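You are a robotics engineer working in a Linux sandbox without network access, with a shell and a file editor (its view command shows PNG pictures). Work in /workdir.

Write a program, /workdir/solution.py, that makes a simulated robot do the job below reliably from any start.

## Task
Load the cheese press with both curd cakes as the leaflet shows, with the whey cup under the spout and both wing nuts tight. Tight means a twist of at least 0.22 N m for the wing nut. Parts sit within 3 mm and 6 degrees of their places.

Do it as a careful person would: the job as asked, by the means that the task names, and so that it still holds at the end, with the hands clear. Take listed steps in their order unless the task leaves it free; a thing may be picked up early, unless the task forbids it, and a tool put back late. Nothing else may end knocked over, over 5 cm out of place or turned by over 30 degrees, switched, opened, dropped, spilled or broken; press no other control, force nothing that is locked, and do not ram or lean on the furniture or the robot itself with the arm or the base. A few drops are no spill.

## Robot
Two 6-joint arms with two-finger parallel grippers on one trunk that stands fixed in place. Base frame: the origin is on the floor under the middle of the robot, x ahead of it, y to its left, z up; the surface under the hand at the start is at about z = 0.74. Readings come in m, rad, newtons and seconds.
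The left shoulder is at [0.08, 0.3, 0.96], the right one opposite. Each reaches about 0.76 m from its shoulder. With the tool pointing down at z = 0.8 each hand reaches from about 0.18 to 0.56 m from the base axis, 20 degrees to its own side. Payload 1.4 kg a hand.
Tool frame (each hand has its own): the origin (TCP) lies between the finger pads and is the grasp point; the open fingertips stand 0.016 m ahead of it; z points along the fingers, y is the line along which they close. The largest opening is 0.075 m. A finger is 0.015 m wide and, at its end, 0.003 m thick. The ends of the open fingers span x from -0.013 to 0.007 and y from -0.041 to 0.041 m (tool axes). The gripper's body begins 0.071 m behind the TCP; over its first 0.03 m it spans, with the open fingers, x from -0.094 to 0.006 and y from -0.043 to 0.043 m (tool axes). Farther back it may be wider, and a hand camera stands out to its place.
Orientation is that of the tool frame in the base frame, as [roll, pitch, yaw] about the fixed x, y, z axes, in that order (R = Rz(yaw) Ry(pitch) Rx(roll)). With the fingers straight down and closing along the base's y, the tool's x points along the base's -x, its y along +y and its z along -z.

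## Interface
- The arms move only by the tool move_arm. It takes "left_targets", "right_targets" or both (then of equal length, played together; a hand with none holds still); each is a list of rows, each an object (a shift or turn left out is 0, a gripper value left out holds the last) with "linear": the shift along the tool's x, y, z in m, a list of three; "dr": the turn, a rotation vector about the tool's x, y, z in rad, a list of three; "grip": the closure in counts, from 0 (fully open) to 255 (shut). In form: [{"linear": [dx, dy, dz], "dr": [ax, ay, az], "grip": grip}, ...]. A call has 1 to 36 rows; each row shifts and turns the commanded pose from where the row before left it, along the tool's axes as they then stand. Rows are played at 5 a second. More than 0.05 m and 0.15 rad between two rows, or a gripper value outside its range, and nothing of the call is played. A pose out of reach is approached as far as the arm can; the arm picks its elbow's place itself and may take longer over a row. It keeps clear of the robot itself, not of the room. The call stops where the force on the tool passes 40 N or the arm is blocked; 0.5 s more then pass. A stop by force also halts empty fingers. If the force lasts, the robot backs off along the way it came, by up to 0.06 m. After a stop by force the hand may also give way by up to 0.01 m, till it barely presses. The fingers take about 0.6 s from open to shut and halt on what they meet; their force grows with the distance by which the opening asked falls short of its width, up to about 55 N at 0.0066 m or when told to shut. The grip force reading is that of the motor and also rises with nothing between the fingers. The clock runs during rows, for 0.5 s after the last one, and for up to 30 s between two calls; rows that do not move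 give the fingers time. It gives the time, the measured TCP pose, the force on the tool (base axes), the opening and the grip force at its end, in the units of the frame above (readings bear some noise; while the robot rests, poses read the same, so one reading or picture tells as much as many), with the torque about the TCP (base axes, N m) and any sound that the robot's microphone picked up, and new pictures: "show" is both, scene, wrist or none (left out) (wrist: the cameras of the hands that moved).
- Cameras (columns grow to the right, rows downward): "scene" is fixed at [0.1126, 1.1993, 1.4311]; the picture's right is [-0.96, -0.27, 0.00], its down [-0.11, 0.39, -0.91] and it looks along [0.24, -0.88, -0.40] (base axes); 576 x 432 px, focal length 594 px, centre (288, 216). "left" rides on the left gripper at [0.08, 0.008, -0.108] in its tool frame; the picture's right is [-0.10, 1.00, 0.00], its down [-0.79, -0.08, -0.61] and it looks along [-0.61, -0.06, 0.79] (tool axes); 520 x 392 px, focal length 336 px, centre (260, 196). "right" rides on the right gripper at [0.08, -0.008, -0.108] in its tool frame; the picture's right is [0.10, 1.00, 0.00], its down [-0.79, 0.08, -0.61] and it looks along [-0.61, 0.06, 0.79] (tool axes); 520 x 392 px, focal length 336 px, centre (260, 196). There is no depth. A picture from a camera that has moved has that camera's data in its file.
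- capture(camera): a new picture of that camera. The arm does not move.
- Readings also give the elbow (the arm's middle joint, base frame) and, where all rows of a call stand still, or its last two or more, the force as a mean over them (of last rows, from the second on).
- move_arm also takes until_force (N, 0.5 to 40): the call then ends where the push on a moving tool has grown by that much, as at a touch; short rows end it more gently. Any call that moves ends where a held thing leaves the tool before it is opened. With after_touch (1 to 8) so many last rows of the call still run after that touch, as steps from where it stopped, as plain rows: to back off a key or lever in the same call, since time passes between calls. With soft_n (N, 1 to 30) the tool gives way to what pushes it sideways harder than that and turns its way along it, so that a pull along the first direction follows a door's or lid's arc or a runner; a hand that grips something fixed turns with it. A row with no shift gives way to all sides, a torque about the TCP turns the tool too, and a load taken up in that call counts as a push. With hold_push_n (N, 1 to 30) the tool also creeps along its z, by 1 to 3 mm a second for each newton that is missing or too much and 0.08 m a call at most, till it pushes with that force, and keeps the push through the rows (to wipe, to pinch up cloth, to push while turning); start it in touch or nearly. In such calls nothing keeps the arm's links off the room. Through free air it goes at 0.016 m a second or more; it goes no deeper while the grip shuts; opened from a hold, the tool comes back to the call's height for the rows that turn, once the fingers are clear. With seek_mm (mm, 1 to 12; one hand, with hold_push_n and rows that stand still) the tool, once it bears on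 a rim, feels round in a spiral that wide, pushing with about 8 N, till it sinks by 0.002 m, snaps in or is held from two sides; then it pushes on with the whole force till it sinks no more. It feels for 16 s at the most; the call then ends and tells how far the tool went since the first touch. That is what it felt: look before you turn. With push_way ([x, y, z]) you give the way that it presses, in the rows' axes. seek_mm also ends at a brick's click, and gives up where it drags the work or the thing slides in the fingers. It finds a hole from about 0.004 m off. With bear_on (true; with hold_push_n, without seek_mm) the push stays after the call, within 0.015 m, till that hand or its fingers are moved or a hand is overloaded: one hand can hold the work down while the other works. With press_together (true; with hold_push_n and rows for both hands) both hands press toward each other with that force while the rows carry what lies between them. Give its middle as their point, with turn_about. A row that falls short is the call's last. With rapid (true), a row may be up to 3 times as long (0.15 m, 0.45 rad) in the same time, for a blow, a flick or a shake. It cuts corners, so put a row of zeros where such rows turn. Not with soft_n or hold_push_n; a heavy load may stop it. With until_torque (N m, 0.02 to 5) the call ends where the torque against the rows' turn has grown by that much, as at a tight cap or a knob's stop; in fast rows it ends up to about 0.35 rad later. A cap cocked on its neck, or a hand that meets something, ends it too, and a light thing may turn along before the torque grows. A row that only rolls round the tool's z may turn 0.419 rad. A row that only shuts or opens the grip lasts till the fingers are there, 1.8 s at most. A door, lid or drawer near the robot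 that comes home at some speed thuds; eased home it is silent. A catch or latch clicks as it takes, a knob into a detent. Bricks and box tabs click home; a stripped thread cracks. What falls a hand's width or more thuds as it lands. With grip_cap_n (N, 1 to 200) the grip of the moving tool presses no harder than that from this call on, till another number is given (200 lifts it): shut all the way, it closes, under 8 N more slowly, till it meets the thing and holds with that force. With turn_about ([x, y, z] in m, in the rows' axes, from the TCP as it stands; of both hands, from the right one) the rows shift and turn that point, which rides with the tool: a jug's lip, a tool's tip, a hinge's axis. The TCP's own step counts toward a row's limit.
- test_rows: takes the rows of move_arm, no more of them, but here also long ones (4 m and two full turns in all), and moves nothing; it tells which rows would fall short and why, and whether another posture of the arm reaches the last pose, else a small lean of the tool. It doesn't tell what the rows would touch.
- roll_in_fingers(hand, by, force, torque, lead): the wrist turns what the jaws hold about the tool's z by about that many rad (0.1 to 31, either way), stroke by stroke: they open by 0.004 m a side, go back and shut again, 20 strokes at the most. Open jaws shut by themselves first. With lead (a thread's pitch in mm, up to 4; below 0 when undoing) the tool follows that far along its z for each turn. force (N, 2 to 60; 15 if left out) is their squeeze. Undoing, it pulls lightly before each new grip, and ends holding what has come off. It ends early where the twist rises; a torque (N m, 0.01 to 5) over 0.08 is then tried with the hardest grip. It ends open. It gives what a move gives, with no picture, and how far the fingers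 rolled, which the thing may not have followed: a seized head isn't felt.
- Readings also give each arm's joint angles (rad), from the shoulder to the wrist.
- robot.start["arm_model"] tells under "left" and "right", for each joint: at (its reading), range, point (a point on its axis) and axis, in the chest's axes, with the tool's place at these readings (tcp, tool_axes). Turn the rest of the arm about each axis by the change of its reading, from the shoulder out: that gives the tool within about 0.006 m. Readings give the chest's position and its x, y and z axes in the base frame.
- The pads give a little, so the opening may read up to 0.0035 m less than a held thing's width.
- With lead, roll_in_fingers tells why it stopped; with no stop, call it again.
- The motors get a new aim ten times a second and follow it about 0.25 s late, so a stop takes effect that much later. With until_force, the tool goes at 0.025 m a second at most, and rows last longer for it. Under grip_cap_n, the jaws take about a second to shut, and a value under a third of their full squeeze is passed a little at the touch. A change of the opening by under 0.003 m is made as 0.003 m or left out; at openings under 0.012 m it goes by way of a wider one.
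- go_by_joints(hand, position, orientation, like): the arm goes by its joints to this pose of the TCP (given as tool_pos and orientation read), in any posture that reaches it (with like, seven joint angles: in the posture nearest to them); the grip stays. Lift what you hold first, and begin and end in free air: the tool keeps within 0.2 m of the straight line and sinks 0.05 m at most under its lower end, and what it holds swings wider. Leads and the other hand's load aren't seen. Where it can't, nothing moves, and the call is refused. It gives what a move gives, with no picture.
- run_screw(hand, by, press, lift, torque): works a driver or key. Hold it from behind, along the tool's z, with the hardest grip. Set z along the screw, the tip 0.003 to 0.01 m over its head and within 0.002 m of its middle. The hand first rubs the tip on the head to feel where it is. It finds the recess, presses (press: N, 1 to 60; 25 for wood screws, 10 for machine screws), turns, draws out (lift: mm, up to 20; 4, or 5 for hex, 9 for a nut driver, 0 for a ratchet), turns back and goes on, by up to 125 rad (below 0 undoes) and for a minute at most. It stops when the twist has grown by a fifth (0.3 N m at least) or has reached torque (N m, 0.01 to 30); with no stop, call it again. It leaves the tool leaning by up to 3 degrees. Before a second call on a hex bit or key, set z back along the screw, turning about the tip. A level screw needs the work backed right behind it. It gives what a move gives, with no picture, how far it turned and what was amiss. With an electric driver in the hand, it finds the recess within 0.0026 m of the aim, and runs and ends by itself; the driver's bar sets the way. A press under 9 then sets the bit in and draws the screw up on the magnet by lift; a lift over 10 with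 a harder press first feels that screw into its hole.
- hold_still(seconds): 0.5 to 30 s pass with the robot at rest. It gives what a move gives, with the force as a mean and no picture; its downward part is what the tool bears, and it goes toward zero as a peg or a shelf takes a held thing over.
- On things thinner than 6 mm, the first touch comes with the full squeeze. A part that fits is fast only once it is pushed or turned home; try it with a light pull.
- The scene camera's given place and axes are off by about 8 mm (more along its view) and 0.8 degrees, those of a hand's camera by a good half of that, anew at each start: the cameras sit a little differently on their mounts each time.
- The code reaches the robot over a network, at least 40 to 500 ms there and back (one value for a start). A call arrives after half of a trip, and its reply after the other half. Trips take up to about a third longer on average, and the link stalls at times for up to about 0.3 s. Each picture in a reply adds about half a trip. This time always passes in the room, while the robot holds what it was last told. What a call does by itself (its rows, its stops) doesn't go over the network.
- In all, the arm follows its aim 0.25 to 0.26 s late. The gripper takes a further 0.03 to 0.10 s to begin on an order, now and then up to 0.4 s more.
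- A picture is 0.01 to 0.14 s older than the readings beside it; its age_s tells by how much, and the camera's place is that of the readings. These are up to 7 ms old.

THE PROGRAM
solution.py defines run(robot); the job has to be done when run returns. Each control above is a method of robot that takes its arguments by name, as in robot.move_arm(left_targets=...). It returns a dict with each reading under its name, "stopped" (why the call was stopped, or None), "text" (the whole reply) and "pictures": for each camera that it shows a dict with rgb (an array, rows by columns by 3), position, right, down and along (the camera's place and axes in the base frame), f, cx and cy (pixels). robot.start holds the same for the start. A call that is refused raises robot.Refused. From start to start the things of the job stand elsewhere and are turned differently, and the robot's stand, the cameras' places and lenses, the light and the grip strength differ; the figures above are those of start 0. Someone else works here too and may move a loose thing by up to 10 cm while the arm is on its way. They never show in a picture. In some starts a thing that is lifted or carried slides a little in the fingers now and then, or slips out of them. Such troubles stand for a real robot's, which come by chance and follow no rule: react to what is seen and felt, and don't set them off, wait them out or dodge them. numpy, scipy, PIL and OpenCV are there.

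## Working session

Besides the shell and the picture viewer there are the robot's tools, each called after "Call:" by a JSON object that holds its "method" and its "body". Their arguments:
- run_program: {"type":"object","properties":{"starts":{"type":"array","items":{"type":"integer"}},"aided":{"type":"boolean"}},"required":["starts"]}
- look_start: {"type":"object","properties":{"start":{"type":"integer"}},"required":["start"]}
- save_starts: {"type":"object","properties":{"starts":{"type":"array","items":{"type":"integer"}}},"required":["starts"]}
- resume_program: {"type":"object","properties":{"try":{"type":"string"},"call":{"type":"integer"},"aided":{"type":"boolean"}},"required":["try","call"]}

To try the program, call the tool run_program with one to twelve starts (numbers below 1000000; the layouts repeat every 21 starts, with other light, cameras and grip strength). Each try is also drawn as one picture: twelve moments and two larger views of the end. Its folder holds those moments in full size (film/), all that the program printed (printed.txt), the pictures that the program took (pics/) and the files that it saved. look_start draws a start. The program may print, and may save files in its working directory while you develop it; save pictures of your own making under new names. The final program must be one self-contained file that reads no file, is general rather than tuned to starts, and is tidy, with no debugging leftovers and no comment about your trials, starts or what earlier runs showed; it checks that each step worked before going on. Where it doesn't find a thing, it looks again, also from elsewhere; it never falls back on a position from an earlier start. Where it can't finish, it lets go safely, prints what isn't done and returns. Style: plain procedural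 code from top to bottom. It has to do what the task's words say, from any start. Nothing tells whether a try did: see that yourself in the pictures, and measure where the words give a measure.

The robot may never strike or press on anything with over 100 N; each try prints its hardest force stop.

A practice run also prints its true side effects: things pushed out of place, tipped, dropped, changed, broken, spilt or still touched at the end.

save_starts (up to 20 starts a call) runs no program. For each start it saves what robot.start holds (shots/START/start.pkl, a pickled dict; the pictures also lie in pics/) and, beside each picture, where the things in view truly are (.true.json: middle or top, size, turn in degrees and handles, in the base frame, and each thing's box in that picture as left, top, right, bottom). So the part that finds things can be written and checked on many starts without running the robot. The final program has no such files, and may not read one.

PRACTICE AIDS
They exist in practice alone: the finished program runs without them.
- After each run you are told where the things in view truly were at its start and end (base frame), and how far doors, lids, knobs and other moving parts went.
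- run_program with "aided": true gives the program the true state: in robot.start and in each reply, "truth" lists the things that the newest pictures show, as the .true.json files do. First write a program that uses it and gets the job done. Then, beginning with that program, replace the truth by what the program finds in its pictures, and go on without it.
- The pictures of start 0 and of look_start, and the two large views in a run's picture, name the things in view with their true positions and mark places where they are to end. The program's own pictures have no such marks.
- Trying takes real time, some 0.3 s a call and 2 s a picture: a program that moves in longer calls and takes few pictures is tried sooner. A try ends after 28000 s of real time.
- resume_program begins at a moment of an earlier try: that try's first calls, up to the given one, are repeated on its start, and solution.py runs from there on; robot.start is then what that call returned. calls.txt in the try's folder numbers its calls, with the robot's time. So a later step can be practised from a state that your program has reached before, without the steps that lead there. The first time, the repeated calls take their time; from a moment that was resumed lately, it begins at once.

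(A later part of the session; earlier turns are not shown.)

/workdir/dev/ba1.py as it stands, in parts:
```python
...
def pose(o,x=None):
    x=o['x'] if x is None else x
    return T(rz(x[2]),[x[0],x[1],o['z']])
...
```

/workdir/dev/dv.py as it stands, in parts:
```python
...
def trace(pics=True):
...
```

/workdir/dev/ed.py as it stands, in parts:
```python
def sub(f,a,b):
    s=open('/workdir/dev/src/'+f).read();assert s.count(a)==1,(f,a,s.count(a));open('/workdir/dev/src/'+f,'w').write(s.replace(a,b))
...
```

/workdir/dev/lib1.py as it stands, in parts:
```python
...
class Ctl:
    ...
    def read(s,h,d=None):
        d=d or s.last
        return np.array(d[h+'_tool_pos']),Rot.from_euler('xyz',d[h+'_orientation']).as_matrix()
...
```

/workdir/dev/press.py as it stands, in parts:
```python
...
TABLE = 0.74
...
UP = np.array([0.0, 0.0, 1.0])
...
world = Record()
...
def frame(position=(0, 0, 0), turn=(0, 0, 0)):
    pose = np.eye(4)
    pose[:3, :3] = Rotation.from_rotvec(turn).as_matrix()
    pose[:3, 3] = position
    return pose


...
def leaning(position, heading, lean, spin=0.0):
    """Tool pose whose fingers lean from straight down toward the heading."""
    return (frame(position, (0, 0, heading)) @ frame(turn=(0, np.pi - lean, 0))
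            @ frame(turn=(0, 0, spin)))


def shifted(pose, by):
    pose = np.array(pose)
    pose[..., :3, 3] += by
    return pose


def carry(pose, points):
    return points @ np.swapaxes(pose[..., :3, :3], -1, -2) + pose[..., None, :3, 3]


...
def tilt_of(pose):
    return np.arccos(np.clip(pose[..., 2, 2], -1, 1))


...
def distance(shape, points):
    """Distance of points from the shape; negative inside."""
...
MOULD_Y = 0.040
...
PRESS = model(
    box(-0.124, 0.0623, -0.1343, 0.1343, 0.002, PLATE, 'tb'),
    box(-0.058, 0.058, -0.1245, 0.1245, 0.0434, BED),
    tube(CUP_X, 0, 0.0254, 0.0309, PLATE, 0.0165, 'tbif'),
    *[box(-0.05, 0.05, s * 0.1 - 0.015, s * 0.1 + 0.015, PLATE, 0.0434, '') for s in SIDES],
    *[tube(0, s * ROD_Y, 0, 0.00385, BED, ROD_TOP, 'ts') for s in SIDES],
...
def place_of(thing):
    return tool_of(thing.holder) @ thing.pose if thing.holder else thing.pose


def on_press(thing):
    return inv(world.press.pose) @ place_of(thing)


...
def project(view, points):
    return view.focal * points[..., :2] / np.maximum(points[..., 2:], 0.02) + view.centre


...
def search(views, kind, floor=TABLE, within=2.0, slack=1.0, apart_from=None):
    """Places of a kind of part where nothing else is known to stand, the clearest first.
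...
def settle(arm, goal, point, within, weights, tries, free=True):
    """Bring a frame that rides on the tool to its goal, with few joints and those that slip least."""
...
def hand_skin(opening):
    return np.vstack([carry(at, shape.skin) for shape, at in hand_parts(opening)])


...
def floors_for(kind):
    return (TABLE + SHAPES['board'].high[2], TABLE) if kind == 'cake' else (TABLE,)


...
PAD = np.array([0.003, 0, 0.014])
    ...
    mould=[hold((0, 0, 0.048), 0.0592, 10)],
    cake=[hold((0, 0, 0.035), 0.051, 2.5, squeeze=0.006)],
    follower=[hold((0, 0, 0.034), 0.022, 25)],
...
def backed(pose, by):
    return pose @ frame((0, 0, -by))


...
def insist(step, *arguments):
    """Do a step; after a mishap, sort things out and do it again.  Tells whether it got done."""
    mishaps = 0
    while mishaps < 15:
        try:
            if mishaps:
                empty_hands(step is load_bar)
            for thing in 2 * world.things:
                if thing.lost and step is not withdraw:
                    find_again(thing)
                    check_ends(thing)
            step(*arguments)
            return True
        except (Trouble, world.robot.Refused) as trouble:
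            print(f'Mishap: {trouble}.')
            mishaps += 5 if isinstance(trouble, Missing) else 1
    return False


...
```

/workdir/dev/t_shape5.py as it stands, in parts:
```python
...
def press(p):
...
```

View /workdir/runs/045_start202/film.png

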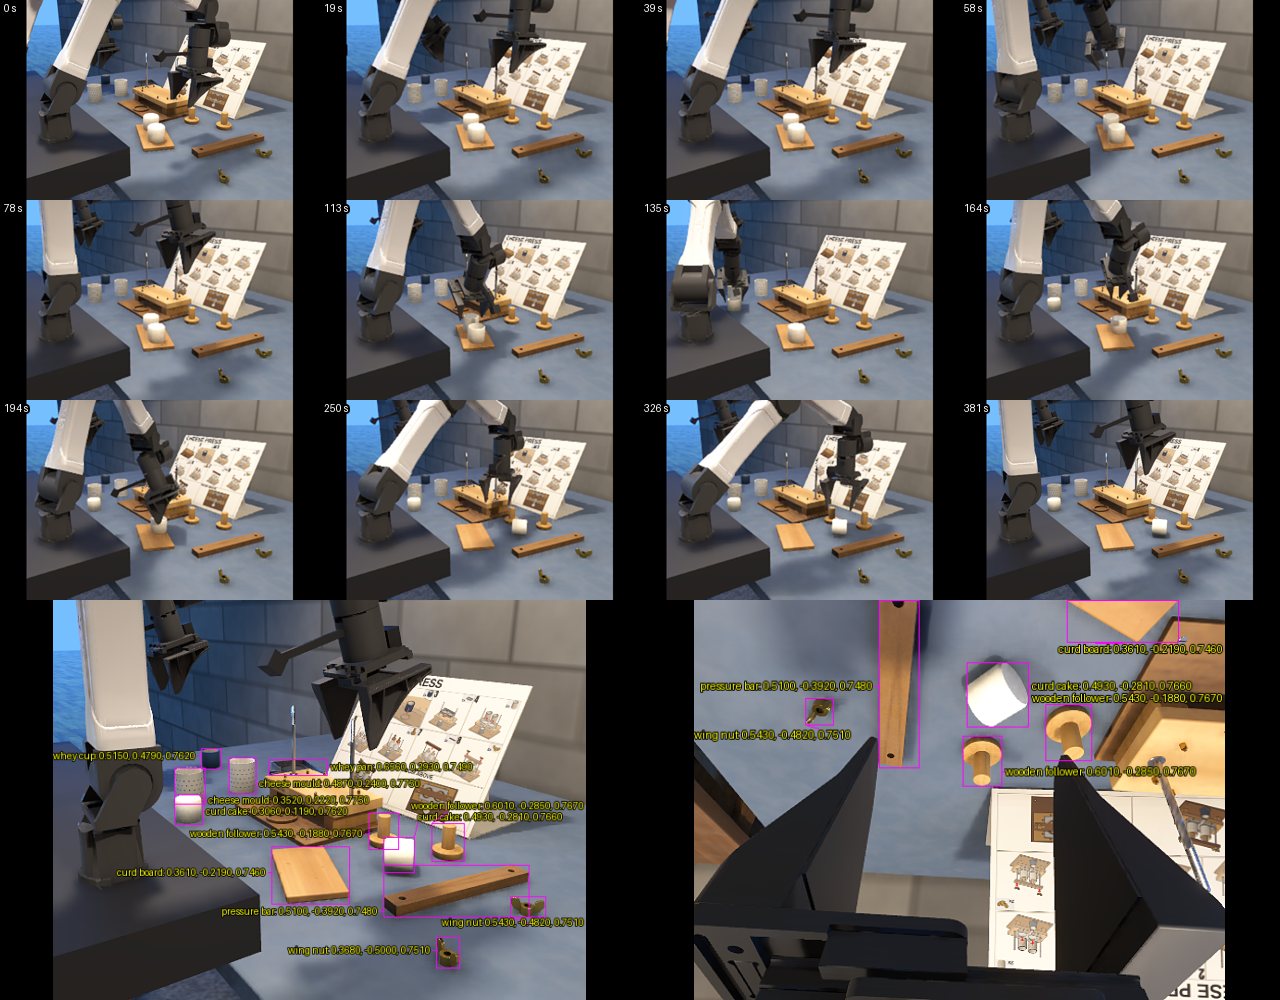

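```bash
cd /workdir; grep -n "^WEIGHTS" -A2 dev/press.py; cat > dev/t_slip.py <<'E'
import glob,re,collections
rows=[]
for f in sorted(glob.glob('runs/0[234]*/trace.txt')):
    cur=None;kind=None
    for l in open(f):
        m=re.search(r'TAKE (\w+) ([lr]) ([\d.]+) w(\d+) l(-?\d+)',l)
        if m: kind=m.group(1);lean=int(m.group(5));cur=None;want=True
        m=re.search(r'grip \((0|0.0445), ([\d.]+)\) -> ([\d.]+) ([\d.-]+)',l)
        if m and kind and want:
            cur=dict(run=f[5:-10],kind=kind,lean=lean,o=float(m.group(3)),f=float(m.group(4)),res='ok',n=l.split()[0]);rows.append(cur);want=False
        elif cur and 'DROP' in l: cur['res']='drop';cur=None
        elif cur and 'missed' in l: cur['res']='miss';cur=None
        elif cur and 'left the tool' in l and 'TROUBLE' in l and 'swing' not in l: cur['res']='slip';cur['l']=l.strip()[-50:]+' '+re.search(r'row \d+',l).group(0)+' '+l.split()[0];cur=None
        elif cur and re.search(r'grip \(0\.0\d+,\)',l): cur=None
c=collections.Counter((r['kind'],r['res']) for r in rows);print(sorted(c.items()))
for r in rows:
    if r['res']=='slip' and not r['run'].startswith('042'): print(r)
print(sorted((round(r['o']*1e3,1),r['res'][0]) for r in rows if r['kind']=='cake' and r['res'] in('ok','slip') and not r['run'].startswith('042')))
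E
python3 dev/t_slip.py
```

```text
275:WEIGHTS = dict(cup=1.1, pan=2.5, mould=0.4, cake=0.9, follower=0.3, bar=0.8, nut=0.3)
276-
277-# A finger as (x, y, z) from its gripping face: its thick straight back and its thin slanted edge.
[(('bar', 'ok'), 32), (('bar', 'slip'), 1), (('cake', 'drop'), 4), (('cake', 'miss'), 5), (('cake', 'ok'), 120), (('cake', 'slip'), 6), (('cup', 'drop'), 4), (('cup', 'ok'), 58), (('cup', 'slip'), 1), (('follower', 'drop'), 2), (('follower', 'ok'), 69), (('follower', 'slip'), 1), (('mould', 'drop'), 7), (('mould', 'ok'), 96), (('mould', 'slip'), 3), (('nut', 'drop'), 27), (('nut', 'miss'), 17), (('nut', 'ok'), 115), (('nut', 'slip'), 7), (('pan', 'drop'), 2), (('pan', 'miss'), 1), (('pan', 'ok'), 48), (('pan', 'slip'), 3)]
{'run': '032_start23', 'kind': 'nut', 'lean': 25, 'o': 0.0427, 'f': 19.1, 'res': 'slip', 'n': '[425', 'l': 'ut load fetch make_way set_down travel follow play row 7 [428'}
{'run': '032_start25', 'kind': 'cake', 'lean': 50, 'o': 0.0461, 'f': 2.0, 'res': 'slip', 'n': '[197', 'l': 'one < insist load_cake load put travel follow play row 18 [200'}
{'run': '033_start34', 'kind': 'follower', 'lean': 40, 'o': 0.0209, 'f': 22.2, 'res': 'slip', 'n': '[272', 'l': '< insist load_follower load put travel follow play row 6 [275'}
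{'run': '033_start34', 'kind': 'nut', 'lean': 35, 'o': 0.0427, 'f': 15.3, 'res': 'slip', 'n': '[429', 'l': '< insist load_nut load fetch take rise follow play row 8 [430'}
{'run': '033_start36', 'kind': 'mould', 'lean': 55, 'o': 0.0589, 'f': 14.0, 'res': 'slip', 'n': '[136', 'l': 'ne < insist load_mould load put travel follow play row 14 [139'}
{'run': '034_start42', 'kind': 'pan', 'lean': 15, 'o': 0.0232, 'f': 55.1, 'res': 'slip', 'n': '[102', 'l': 'ured one < insist load fetch take rise follow play row 7 [103'}
{'run': '036_start52', 'kind': 'mould', 'lean': 20, 'o': 0.0589, 'f': 9.7, 'res': 'slip', 'n': '[148', 'l': 'ured one < insist load fetch take rise follow play row 8 [149'}
{'run': '037_start105', 'kind': 'cup', 'lean': 45, 'o': 0.0478, 'f': 14.5, 'res': 'slip', 'n': '[59', 'l': 'ured one < insist load fetch take rise follow play row 8 [60'}
{'run': '037_start106', 'kind': 'mould', 'lean': 55, 'o': 0.0587, 'f': 10.7, 'res': 'slip', 'n': '[146', 'l': 'e < insist empty_hands set_down travel follow play row 21 [160'}
{'run': '037_start42', 'kind': 'pan', 'lean': 15, 'o': 0.0232, 'f': 54.7, 'res': 'slip', 'n': '[96', 'l': 'ured one < insist load fetch take rise follow play row 7 [97'}
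{'run': '039_start202', 'kind': 'pan', 'lean': 25, 'o': 0.0233, 'f': 58.8, 'res': 'slip', 'n': '[90', 'l': 'ured one < insist load fetch take rise follow play row 8 [91'}
{'run': '039_start202', 'kind': 'bar', 'lean': 35, 'o': 0.0314, 'f': 59.5, 'res': 'slip', 'n': '[332', 'l': ' one < insist load_bar pass_bar travel follow play row 5 [335'}
{'run': '039_start204', 'kind': 'nut', 'lean': 35, 'o': 0.0426, 'f': 15.9, 'res': 'slip', 'n': '[473', 'l': ' measured one < insist load put travel follow play row 11 [476'}
{'run': '039_start205', 'kind': 'nut', 'lean': 40, 'o': 0.0428, 'f': 15.9, 'res': 'slip', 'n': '[370', 'l': ' measured one < insist load put travel follow play row 9 [373'}
{'run': '039_start205', 'kind': 'nut', 'lean': 10, 'o': 0.0424, 'f': 16.1, 'res': 'slip', 'n': '[480', 'l': 'ured one < insist load fetch take rise follow play row 4 [481'}
{'run': '040_start204', 'kind': 'nut', 'lean': 35, 'o': 0.0428, 'f': 16.2, 'res': 'slip', 'n': '[55', 'l': 'now the measured one < insist load put follow play row 7 [58'}
{'run': '041_start204', 'kind': 'nut', 'lean': 35, 'o': 0.0426, 'f': 16.2, 'res': 'slip', 'n': '[56', 'l': 'now the measured one < insist load put follow play row 6 [59'}
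{'run': '045_start202', 'kind': 'cake', 'lean': 45, 'o': 0.047, 'f': 1.8, 'res': 'slip', 'n': '[77', 'l': 's now the measured one < insist travel follow play row 7 [80'}
{'run': '045_start202', 'kind': 'cake', 'lean': 25, 'o': 0.0451, 'f': 2.9, 'res': 'slip', 'n': '[96', 'l': 's now the measured one < insist travel follow play row 8 [99'}
{'run': '045_start205', 'kind': 'cake', 'lean': 20, 'o': 0.0468, 'f': 2.1, 'res': 'slip', 'n': '[146', 'l': 's now the measured one < insist travel follow play row 6 [149'}
[(42.1, 'o'), (42.2, 'o'), (42.6, 'o'), (42.9, 'o'), (43.0, 'o'), (43.1, 'o'), (43.2, 'o'), (43.2, 'o'), (43.3, 'o'), (43.3, 'o'), (43.3, 'o'), (43.4, 'o'), (43.5, 'o'), (43.7, 'o'), (43.7, 'o'), (43.9, 'o'), (43.9, 'o'), (44.0, 'o'), (44.2, 'o'), (44.2, 'o'), (44.2, 'o'), (44.2, 'o'), (44.3, 'o'), (44.3, 'o'), (44.3, 'o'), (44.3, 'o'), (44.4, 'o'), (44.4, 'o'), (44.5, 'o'), (44.5, 'o'), (44.6, 'o'), (44.7, 'o'), (44.7, 'o'), (44.7, 'o'), (44.8, 'o'), (44.8, 'o'), (44.8, 'o'), (44.8, 'o'), (44.8, 'o'), (44.8, 'o'), (44.8, 'o'), (44.8, 'o'), (44.9, 'o'), (44.9, 'o'), (45.1, 'o'), (45.1, 'o'), (45.1, 'o'), (45.1, 'o'), (45.1, 'o'), (45.1, 'o'), (45.1, 'o'), (45.1, 'o'), (45.1, 's'), (45.2, 'o'), (45.2, 'o'), (45.2, 'o'), (45.2, 'o'), (45.2, 'o'), (45.3, 'o'), (45.4, 'o'), (45.4, 'o'), (45.4, 'o'), (45.4, 'o'), (45.4, 'o'), (45.4, 'o'), (45.5, 'o'), (45.5, 'o'), (45.5, 'o'), (45.5, 'o'), (45.5, 'o'), (45.5, 'o'), (45.6, 'o'), (45.6, 'o'), (45.6, 'o'), (45.6, 'o'), (45.6, 'o'), (45.6, 'o'), (45.6, 'o'), (45.6, 'o'), (45.6, 'o'), (45.6, 'o'), (45.7, 'o'), (45.7, 'o'), (45.8, 'o'), (45.8, 'o'), (45.8, 'o'), (45.8, 'o'), (45.8, 'o'), (45.8, 'o'), (45.9, 'o'), (46.0, 'o'), (46.0, 'o'), (46.0, 'o'), (46.0, 'o'), (46.0, 'o'), (46.0, 'o'), (46.1, 's'), (46.2, 'o'), (46.2, 'o'),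 (46.2, 'o'), (46.2, 'o'), (46.3, 'o'), (46.4, 'o'), (46.4, 'o'), (46.4, 'o'), (46.6, 'o'), (46.6, 'o'), (46.6, 'o'), (46.8, 's'), (46.9, 'o'), (47.0, 'o'), (47.0, 's')]
```

```bash
cd /workdir; grep -h -E "grip \(0, 2.5" runs/045_start20[034]/trace.txt | head -12; cat > solution.py <<'E'
import numpy as np
def run(robot):
    def grip(o,cap):
        return robot.move_arm(right_targets=[dict(grip=int(round(255*(1-o/0.075)))),{'linear':[0,0,0]},{'linear':[0,0,0]}],grip_cap_n=cap)
    res={}
    for k in range(16):
        for cap in (3,3.5,4):
            grip(0.0705+0.0003*(k%4),200);a=grip(0,cap);d=robot.hold_still(seconds=0.6)
            res.setdefault(cap,[]).append('%.1f/%.1f'%(d['right_grip_width']*1e3,d['right_grasp_force']))
    for m,v in res.items(): print(m,' '.join(sorted(v)))
    grip(0.06,200)
E
```

```text
[58 t=140 w=176]  grip (0, 2.5) -> 0.0456 2.4
[78 t=189 w=229]  grip (0, 2.5) -> 0.0454 3.2
[100 t=245 w=290]  grip (0, 2.5) -> 0.0458 2.8
[119 t=287 w=337]  grip (0, 2.5) -> 0.0454 2.8
[147 t=350 w=400]  grip (0, 2.5) -> 0.0462 2.2
[55 t=116 w=164]  grip (0, 2.5) -> 0.0456 2.3
[78 t=159 w=210]  grip (0, 2.5) -> 0.0463 1.9
[101 t=205 w=258]  grip (0, 2.5) -> 0.0451 2.8
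[126 t=253 w=309]  grip (0, 2.5) -> 0.0456 2.5
[149 t=298 w=356]  grip (0, 2.5) -> 0.0458 2.3
[55 t=112 w=159]  grip (0, 2.5) -> 0.0456 2.6
[75 t=150 w=203]  grip (0, 2.5) -> 0.0462 2.3
```

Call:
{"method": "resume_program", "body": {"try": "042_start201", "call": 55, "aided": true}}

```text
start 201: the program ran to its end; ended at 393 s after 145 calls; force stops 0; side effects: none; picture: runs/046_start201/film.png
truly, at the start (base frame, m): whey pan middle [0.592, 0.277, 0.749], turned -73.0 degrees; cheese mould middle [0.35, 0.266, 0.775], turned -94.0 degrees; curd cake middle [0.335, -0.125, 0.774], turned -58.0 degrees; wooden follower middle [0.538, -0.162, 0.767], turned -104.0 degrees; cheese mould middle [0.446, 0.267, 0.775], turned -114.0 degrees; curd cake middle [0.381, -0.196, 0.774], turned -58.0 degrees; wooden follower middle [0.547, -0.267, 0.767], turned -104.0 degrees; pressure bar middle [0.591, -0.398, 0.748], turned 0.0 degrees; whey cup middle [0.529, 0.465, 0.762], turned -106.0 degrees; wing nut middle [0.419, -0.484, 0.751], turned -65.0 degrees; wing nut middle [0.469, -0.472, 0.751], turned -107.0 degrees; curd board middle [0.358, -0.16, 0.746], turned -58.0 degrees; press leaflet middle [0.736, -0.125, 0.873], turned -99.0 degrees
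truly, at the end (base frame, m): whey pan middle [0.592, 0.277, 0.749], turned -73.0 degrees; cheese mould middle [0.35, 0.266, 0.775], turned -94.0 degrees; curd cake middle [0.337, -0.12, 0.774], turned -56.0 degrees; wooden follower middle [0.538, -0.162, 0.767], turned -104.0 degrees; cheese mould middle [0.446, 0.267, 0.775], turned -114.0 degrees; curd cake middle [0.381, -0.196, 0.774], turned -58.0 degrees; wooden follower middle [0.547, -0.267, 0.767], turned -104.0 degrees; pressure bar middle [0.591, -0.398, 0.748], turned 0.0 degrees; whey cup middle [0.529, 0.465, 0.762], turned -106.0 degrees; wing nut middle [0.419, -0.484, 0.751], turned -65.0 degrees; wing nut middle [0.469, -0.472, 0.751], turned -107.0 degrees; curd board middle [0.358, -0.16, 0.746], turned -58.0 degrees; press leaflet middle [0.736, -0.125, 0.873], turned -99.0 degrees
3 42.9/4.9 42.9/5.3 42.9/5.6 43.3/4.3 44.1/3.3 44.5/3.8 44.8/2.6 45.2/2.3 45.2/3.0 45.2/3.2 45.6/2.1 45.6/2.6 45.6/2.7 45.6/2.7 45.6/2.8 46.4/1.8
3.5 42.6/4.9 43.7/4.2 43.7/4.3 43.7/4.5 43.7/4.5 44.1/3.7 44.1/3.7 44.1/3.7 44.1/4.1 44.1/4.2 44.5/4.1 45.2/2.7 45.2/2.8 45.2/3.1 45.2/3.2 45.6/2.4
4 43.3/4.0 43.3/4.9 43.3/5.3 43.7/3.7 43.7/3.9 43.7/4.1 43.7/4.4 43.7/4.4 43.7/4.6 44.1/3.5 44.1/3.8 44.1/4.1 44.1/4.2 44.1/4.3 44.1/4.5 44.8/2.8
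```

Call:
{"method": "resume_program", "body": {"try": "042_start204", "call": 55, "aided": true}}

```text
start 204: the program ran to its end; ended at 368 s after 145 calls; force stops 0; side effects: none; picture: runs/047_start204/film.png
truly, at the start (base frame, m): whey pan middle [0.568, 0.263, 0.749], turned -80.0 degrees; cheese mould middle [0.386, 0.345, 0.775], turned -116.0 degrees; curd cake middle [0.366, -0.144, 0.774], turned -94.0 degrees; wooden follower middle [0.489, -0.173, 0.767], turned -53.0 degrees; cheese mould middle [0.428, 0.226, 0.775], turned -118.0 degrees; curd cake middle [0.36, -0.228, 0.774], turned -94.0 degrees; wooden follower middle [0.486, -0.269, 0.767], turned -66.0 degrees; pressure bar middle [0.588, -0.399, 0.748], turned 2.0 degrees; whey cup middle [0.528, 0.456, 0.762], turned -116.0 degrees; wing nut middle [0.424, -0.474, 0.751], turned -52.0 degrees; wing nut middle [0.609, -0.507, 0.751], turned -87.0 degrees; curd board middle [0.363, -0.186, 0.746], turned -94.0 degrees
truly, at the end (base frame, m): whey pan middle [0.568, 0.263, 0.749], turned -80.0 degrees; cheese mould middle [0.386, 0.345, 0.775], turned -116.0 degrees; curd cake middle [0.366, -0.144, 0.774], turned -94.0 degrees; wooden follower middle [0.489, -0.173, 0.767], turned -53.0 degrees; cheese mould middle [0.428, 0.226, 0.775], turned -118.0 degrees; curd cake middle [0.362, -0.226, 0.774], turned -88.0 degrees; wooden follower middle [0.486, -0.269, 0.767], turned -66.0 degrees; pressure bar middle [0.588, -0.399, 0.748], turned 2.0 degrees; whey cup middle [0.528, 0.456, 0.762], turned -116.0 degrees; wing nut middle [0.609, -0.507, 0.751], turned -87.0 degrees; curd board middle [0.363, -0.186, 0.746], turned -93.0 degrees
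3 41.4/6.8 42.3/6.1 43.1/4.3 43.4/3.9 43.4/4.3 43.4/4.5 43.7/3.6 43.7/4.4 44.0/4.1 44.2/3.5 44.2/4.1 45.4/2.7 45.6/2.7 45.6/2.9 45.9/2.7 46.8/1.4
3.5 40.9/23.4 43.1/4.6 43.4/3.6 43.4/3.8 43.4/3.9 43.4/4.0 43.4/4.0 43.4/4.5 43.7/4.2 44.0/4.4 44.2/4.1 45.1/3.2 45.4/3.1 45.4/3.2 45.4/3.6 45.4/3.8
4 42.8/4.6 43.1/4.7 43.4/4.0 43.4/4.0 43.4/4.1 43.4/4.2 43.4/4.2 43.4/4.3 43.4/4.5 43.7/4.7 43.7/5.3 44.0/3.9 44.0/4.9 45.1/2.7 45.1/3.3 45.1/3.3
```

Call:
{"method": "resume_program", "body": {"try": "042_start200", "call": 54, "aided": true}}

```text
start 200: the program ran to its end; ended at 442 s after 145 calls; force stops 0; side effects: none; picture: runs/048_start200/film.png
truly, at the start (base frame, m): whey pan middle [0.574, 0.299, 0.749], turned -98.0 degrees; cheese mould middle [0.325, 0.207, 0.775], turned -101.0 degrees; curd cake middle [0.36, -0.122, 0.774], turned -72.0 degrees; wooden follower middle [0.622, -0.152, 0.767], turned -124.0 degrees; cheese mould middle [0.421, 0.257, 0.775], turned -77.0 degrees; curd cake middle [0.385, -0.202, 0.774], turned -72.0 degrees; wooden follower middle [0.525, -0.268, 0.767], turned -64.0 degrees; pressure bar middle [0.479, -0.384, 0.748], turned -5.0 degrees; whey cup middle [0.406, 0.395, 0.762], turned -98.0 degrees; wing nut middle [0.425, -0.47, 0.751], turned -75.0 degrees; wing nut middle [0.48, -0.482, 0.751], turned -114.0 degrees; curd board middle [0.373, -0.162, 0.746], turned -72.0 degrees
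truly, at the end (base frame, m): whey pan middle [0.574, 0.299, 0.749], turned -98.0 degrees; cheese mould middle [0.325, 0.207, 0.775], turned -101.0 degrees; curd cake middle [0.362, -0.118, 0.774], turned -78.0 degrees; wooden follower middle [0.622, -0.152, 0.767], turned -124.0 degrees; cheese mould middle [0.421, 0.257, 0.775], turned -77.0 degrees; curd cake middle [0.386, -0.202, 0.774], turned -72.0 degrees; wooden follower middle [0.525, -0.268, 0.767], turned -64.0 degrees; pressure bar middle [0.479, -0.384, 0.748], turned -5.0 degrees; whey cup middle [0.406, 0.395, 0.762], turned -98.0 degrees; wing nut middle [0.425, -0.47, 0.751], turned -75.0 degrees; wing nut middle [0.48, -0.482, 0.751], turned -114.0 degrees; curd board middle [0.373, -0.162, 0.746], turned -72.0 degrees
3 42.6/5.9 42.6/6.0 43.7/4.1 43.9/3.8 43.9/3.9 43.9/3.9 43.9/4.4 43.9/4.7 44.1/4.7 45.0/3.1 45.2/3.1 45.4/2.9 45.4/3.2 45.8/2.4 46.2/1.9 46.4/2.4
3.5 43.1/4.8 43.3/4.7 43.9/3.7 43.9/4.1 43.9/4.7 43.9/4.9 44.1/3.3 44.1/3.7 44.1/4.1 44.1/4.2 44.1/4.3 45.0/2.9 45.0/3.2 45.2/3.5 45.4/3.1 45.8/3.0
4 43.1/4.7 43.5/4.1 43.5/4.6 43.5/4.6 43.5/4.6 43.5/4.7 43.5/4.7 43.5/4.8 43.7/5.9 43.9/4.6 44.1/3.1 44.1/4.0 44.3/4.1 45.4/3.4 45.6/2.9 45.8/3.9
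```

```bash
cd /workdir; python3 - <<'E'
import sys; sys.path.insert(0,'dev')
from ed import *
sub('70_plan.py',"0.051, 2.5, squeeze=0.006)","0.051, 4, squeeze=0.007)")
E
sh dev/build.sh; python3 - <<'E'
import ast,re,collections
src=open('/workdir/dev/press.py').read();t=ast.parse(src)
names=collections.Counter(re.findall(r'[A-Za-z_]\w*',src))
top=[]
for n in t.body:
    if isinstance(n,(ast.FunctionDef,ast.ClassDef)): top.append(n.name)
    elif isinstance(n,ast.Assign): top+=[x.id for y in n.targets for x in ast.walk(y) if isinstance(x,ast.Name)]
    elif isinstance(n,(ast.Import,ast.ImportFrom)): top+=[a.asname or a.name for a in n.names]
print('unused',[n for n in top if names[n]<2]); print('dups',[n for n,c in collections.Counter(top).items() if c>1])
import builtins
for f in [n for n in t.body if isinstance(n,ast.FunctionDef)]:
    st={x.id for x in ast.walk(f) if isinstance(x,ast.Name) and isinstance(x.ctx,ast.Store)}|{a.arg for x in ast.walk(f) if isinstance(x,ast.arguments) for a in x.args+x.kwonlyargs+[b for b in (x.vararg,x.kwarg) if b]}|{x.name for x in ast.walk(f) if isinstance(x,(ast.FunctionDef,ast.ExceptHandler)) and x is not f}
    ld={x.id for x in ast.walk(f) if isinstance(x,ast.Name) and isinstance(x.ctx,ast.Load)}
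    und=[n for n in ld-st-set(top) if not hasattr(builtins,n)];un=[n for n in st-ld if n and n!='_']
    if und or un: print(f.name,'undefined',und,'unused',un)
E
grep -n "print(\|open(\|truth\|pickle" dev/press.py; grep -n -i -E "trial|earlier|start [0-9]|run [0-9]|debug|todo|test" dev/press.py | head; awk 'length>124{print FILENAME": "FNR": "$0}' dev/src/*.py
```

```text
unused []
dups []
2305:            print(f'Mishap: {trouble}.')
2330:    print('Not done: ' + ', '.join(step[0] for step in steps) + '.' if steps else 'The press is loaded and both nuts are tight.')
1224:    """Shortest clear way to joint angles, through places above, short of and beside both ends."""
dev/src/20_shapes.py: 88:             lines += [polar(x, y, *profile[k:k + 2].T, toward + s * spread[k]) for k in np.flatnonzero(np.sin(spread) > 0.01)]
dev/src/25_parts.py: 32: CAKE = [(0, 0), (0.0225, 0), (0.0247, 0.0014), (0.0255, 0.004), (0.0255, 0.041), (0.0248, 0.0434), (0.0229, 0.0452), (0, 0.0452)]
dev/src/47_fallen.py: 151:     edge, middle = np.log(10 + cv2.remap(view.image, project(view, rings[:, shown]).astype(np.float32), None, cv2.INTER_LINEAR))
dev/src/50_motion.py: 171:         shifts = [by * inward for by in (0, 0.05, 0.11, 0.18)] + [0.09 * backward] + [by * np.cross(UP, inward) for by in detours]
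dev/src/50_motion.py: 172:         places += [shifted(anchor, up * UP + shift) for up in (0, 0.04, 0.09, 0.15, 0.22) for shift in shifts if up or shift.any()]
dev/src/60_look.py: 110:     return reachable(arm, [leaning(point, heading, lean) @ frame((away + more) * np.array([0.38, 0, -0.925]) - arm.mount[:3, 3])
dev/src/60_look.py: 116:     places = [place for floor in floors_for(thing.kind) for place in search(views, thing.kind, floor, within, apart_from=thing)]
dev/src/60_look.py: 161:     for aside in sorted((0, 0.45, -0.45, 0.9, -0.9), key=lambda aside: abs(aside) / 9 - norm(axis) * abs(np.cos(across - aside))):
dev/src/60_look.py: 175:     likely = [place.pose for floor in floors_for(thing.kind) for place in search(views, thing.kind, floor, apart_from=thing)[:2]]
dev/src/70_plan.py: 97:             putting = grip_costs(arm, thing, goal @ upright(0, 0, 0, turn), grips, rise, way.width + 0.010).reshape(costs.shape)
dev/src/80_handle.py: 74:     travel(arm, reachable(arm, [shifted(backed(grip, back), up * UP) for back in (0.10, 0.07, BACK) for up in (0.04, 0.02, 0)]))
dev/src/80_handle.py: 89:         gap = carry(goal @ frame(-PAD), hand_skin(arm.opening))[:, 2].min() - carry(thing.pose, thing.shape.skin)[:, 2].min()
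dev/src/80_handle.py: 156:             seats[side] = seat_in(placed['pan', 0], (0, side * MOULD_Y, 0.004), 0.004, -0.004, 0.0006, play=0.001, tilt=0.055)
dev/src/80_handle.py: 179:         if settle(arm, goal, thing.pose, seat.within, weights, 0) and norm((place_of(thing) - goal)[:2, 3]) < 1.3 * seat.within:
dev/src/90_job.py: 22:     return tilt_of(thing.pose) > 0.15 or thing.pose[2, 3] > TABLE + 0.02 or distance(PRESS, on_press(thing)[None, :3, 3]) < 0.008
dev/src/90_job.py: 145:     print('Not done: ' + ', '.join(step[0] for step in steps) + '.' if steps else 'The press is loaded and both nuts are tight.')
```

```bash
cd /workdir; cp dev/press.py /tmp/before.py; python3 - <<'E'
import sys; sys.path.insert(0,'dev')
from ed import *
def brk(f,a,b,indent): sub(f,a+' '+b,a+'\n'+' '*indent+b)
brk('20_shapes.py',"toward + s * spread[k])","for k in np.flatnonzero",22)
brk('25_parts.py',"(0.0255, 0.041),","(0.0248, 0.0434)",8)
brk('47_fallen.py',"project(view, rings[:, shown]).astype(np.float32),","None, cv2.INTER_LINEAR))",41)
sub('50_motion.py',"+ [0.09 * backward] + [by * np.cross(UP, inward) for by in detours]","+ [0.09 * backward]\n        shifts += [by * np.cross(UP, inward) for by in detours]")
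brk('50_motion.py',"[shifted(anchor, up * UP + shift)","for up in (0, 0.04",19)
sub('60_look.py',"[leaning(point, heading, lean) @ frame((away + more)","[leaning(point, heading, lean)\n                           @ frame((away + more)")
brk('60_look.py',"places = [place for floor in floors_for(thing.kind)","for place in search(views, thing.kind, floor, within",14)
brk('60_look.py',"sorted((0, 0.45, -0.45, 0.9, -0.9),","key=lambda",24)
brk('60_look.py',"likely = [place.pose for floor in floors_for(thing.kind)","for place in",14)
sub('70_plan.py',"grips, rise, way.width + 0.010).reshape(costs.shape)","grips, rise, way.width + 0.010)\n            putting = putting.reshape(costs.shape)")
brk('80_handle.py',"[shifted(backed(grip, back), up * UP)","for back in",32)
sub('80_handle.py',"gap = carry(goal @ frame(-PAD), hand_skin(arm.opening))[:, 2].min() - carry(thing.pose, thing.shape.skin)[:, 2].min()","tips = carry(goal @ frame(-PAD), hand_skin(arm.opening))[:, 2].min()\n        gap = tips - carry(thing.pose, thing.shape.skin)[:, 2].min()")
brk('80_handle.py',"(0, side * MOULD_Y, 0.004), 0.004, -0.004, 0.0006,","play=0.001",34)
sub('80_handle.py',"        if settle(arm, goal, thing.pose, seat.within, weights, 0) and norm((place_of(thing) - goal)[:2, 3]) < 1.3 * seat.within:","        centred = norm((place_of(thing) - goal)[:2, 3]) < 1.3 * seat.within\n        if centred and settle(arm, goal, thing.pose, seat.within, weights, 0):")
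sub('90_job.py',"    return tilt_of(thing.pose) > 0.15 or thing.pose[2, 3] > TABLE + 0.02 or distance(PRESS, on_press(thing)[None, :3, 3]) < 0.008","    at_press = distance(PRESS, on_press(thing)[None, :3, 3]) < 0.008\n    return tilt_of(thing.pose) > 0.15 or thing.pose[2, 3] > TABLE + 0.02 or at_press")
sub('90_job.py',"    print('Not done: ' + ', '.join(step[0] for step in steps) + '.' if steps else 'The press is loaded and both nuts are tight.')","    if steps:\n        print('Not done: ' + ', '.join(step[0] for step in steps) + '.')\n    else:\n        print('The press is loaded and both nuts are tight.')")
sub('90_job.py',"except (Trouble, world.robot.Refused) as trouble:","except (Trouble, world.robot.Refused, ValueError) as trouble:")
E
sh dev/build.sh; diff /tmp/before.py dev/press.py | grep '^>' ; cd dev; timeout 500 python3 t_smoke.py 039_start46 11 22 2>&1 | tail -3; cd ..; cp dev/press.py solution.py; cp -r dev/src dev/src_v10; python3 -c "import solution; print(solution.run)"; rm -rf __pycache__
```

```text
>             lines += [polar(x, y, *profile[k:k + 2].T, toward + s * spread[k])
>                       for k in np.flatnonzero(np.sin(spread) > 0.01)]
> CAKE = [(0, 0), (0.0225, 0), (0.0247, 0.0014), (0.0255, 0.004), (0.0255, 0.041),
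>         (0.0248, 0.0434), (0.0229, 0.0452), (0, 0.0452)]
>     edge, middle = np.log(10 + cv2.remap(view.image, project(view, rings[:, shown]).astype(np.float32),
>                                          None, cv2.INTER_LINEAR))
>         shifts = [by * inward for by in (0, 0.05, 0.11, 0.18)] + [0.09 * backward]
>         shifts += [by * np.cross(UP, inward) for by in detours]
>         places += [shifted(anchor, up * UP + shift)
>                    for up in (0, 0.04, 0.09, 0.15, 0.22) for shift in shifts if up or shift.any()]
>     return reachable(arm, [leaning(point, heading, lean)
>                            @ frame((away + more) * np.array([0.38, 0, -0.925]) - arm.mount[:3, 3])
>     places = [place for floor in floors_for(thing.kind)
>               for place in search(views, thing.kind, floor, within, apart_from=thing)]
>     for aside in sorted((0, 0.45, -0.45, 0.9, -0.9),
>                         key=lambda aside: abs(aside) / 9 - norm(axis) * abs(np.cos(across - aside))):
>     likely = [place.pose for floor in floors_for(thing.kind)
>               for place in search(views, thing.kind, floor, apart_from=thing)[:2]]
>             putting = grip_costs(arm, thing, goal @ upright(0, 0, 0, turn), grips, rise, way.width + 0.010)
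>             putting = putting.reshape(costs.shape)
>     travel(arm, reachable(arm, [shifted(backed(grip, back), up * UP)
>                                 for back in (0.10, 0.07, BACK) for up in (0.04, 0.02, 0)]))
>         tips = carry(goal @ frame(-PAD), hand_skin(arm.opening))[:, 2].min()
>         gap = tips - carry(thing.pose, thing.shape.skin)[:, 2].min()
>             seats[side] = seat_in(placed['pan', 0], (0, side * MOULD_Y, 0.004), 0.004, -0.004, 0.0006,
>                                   play=0.001, tilt=0.055)
>         centred = norm((place_of(thing) - goal)[:2, 3]) < 1.3 * seat.within
>         if centred and settle(arm, goal, thing.pose, seat.within, weights, 0):
>     at_press = distance(PRESS, on_press(thing)[None, :3, 3]) < 0.008
>     return tilt_of(thing.pose) > 0.15 or thing.pose[2, 3] > TABLE + 0.02 or at_press
>         except (Trouble, world.robot.Refused, ValueError) as trouble:
>     if steps:
>         print('Not done: ' + ', '.join(step[0] for step in steps) + '.')
>     else:
>         print('The press is loaded and both nuts are tight.')
[488 t=907 w=2]  grip (0, 55) -> 0.0152 58.7
[490 t=911 w=3]  grip (0.06,) -> 0.0592 0.1
[492 t=915 w=3]  STROKE l [ 0.   -1.15] 0.0068 nut est [536.7 159.4 943.7] yaw 47.9 tilt 0.1 | true [538. 150. 943.] yaw -131.0 tilt 0
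<function run at 0x7fd970a44040>
```

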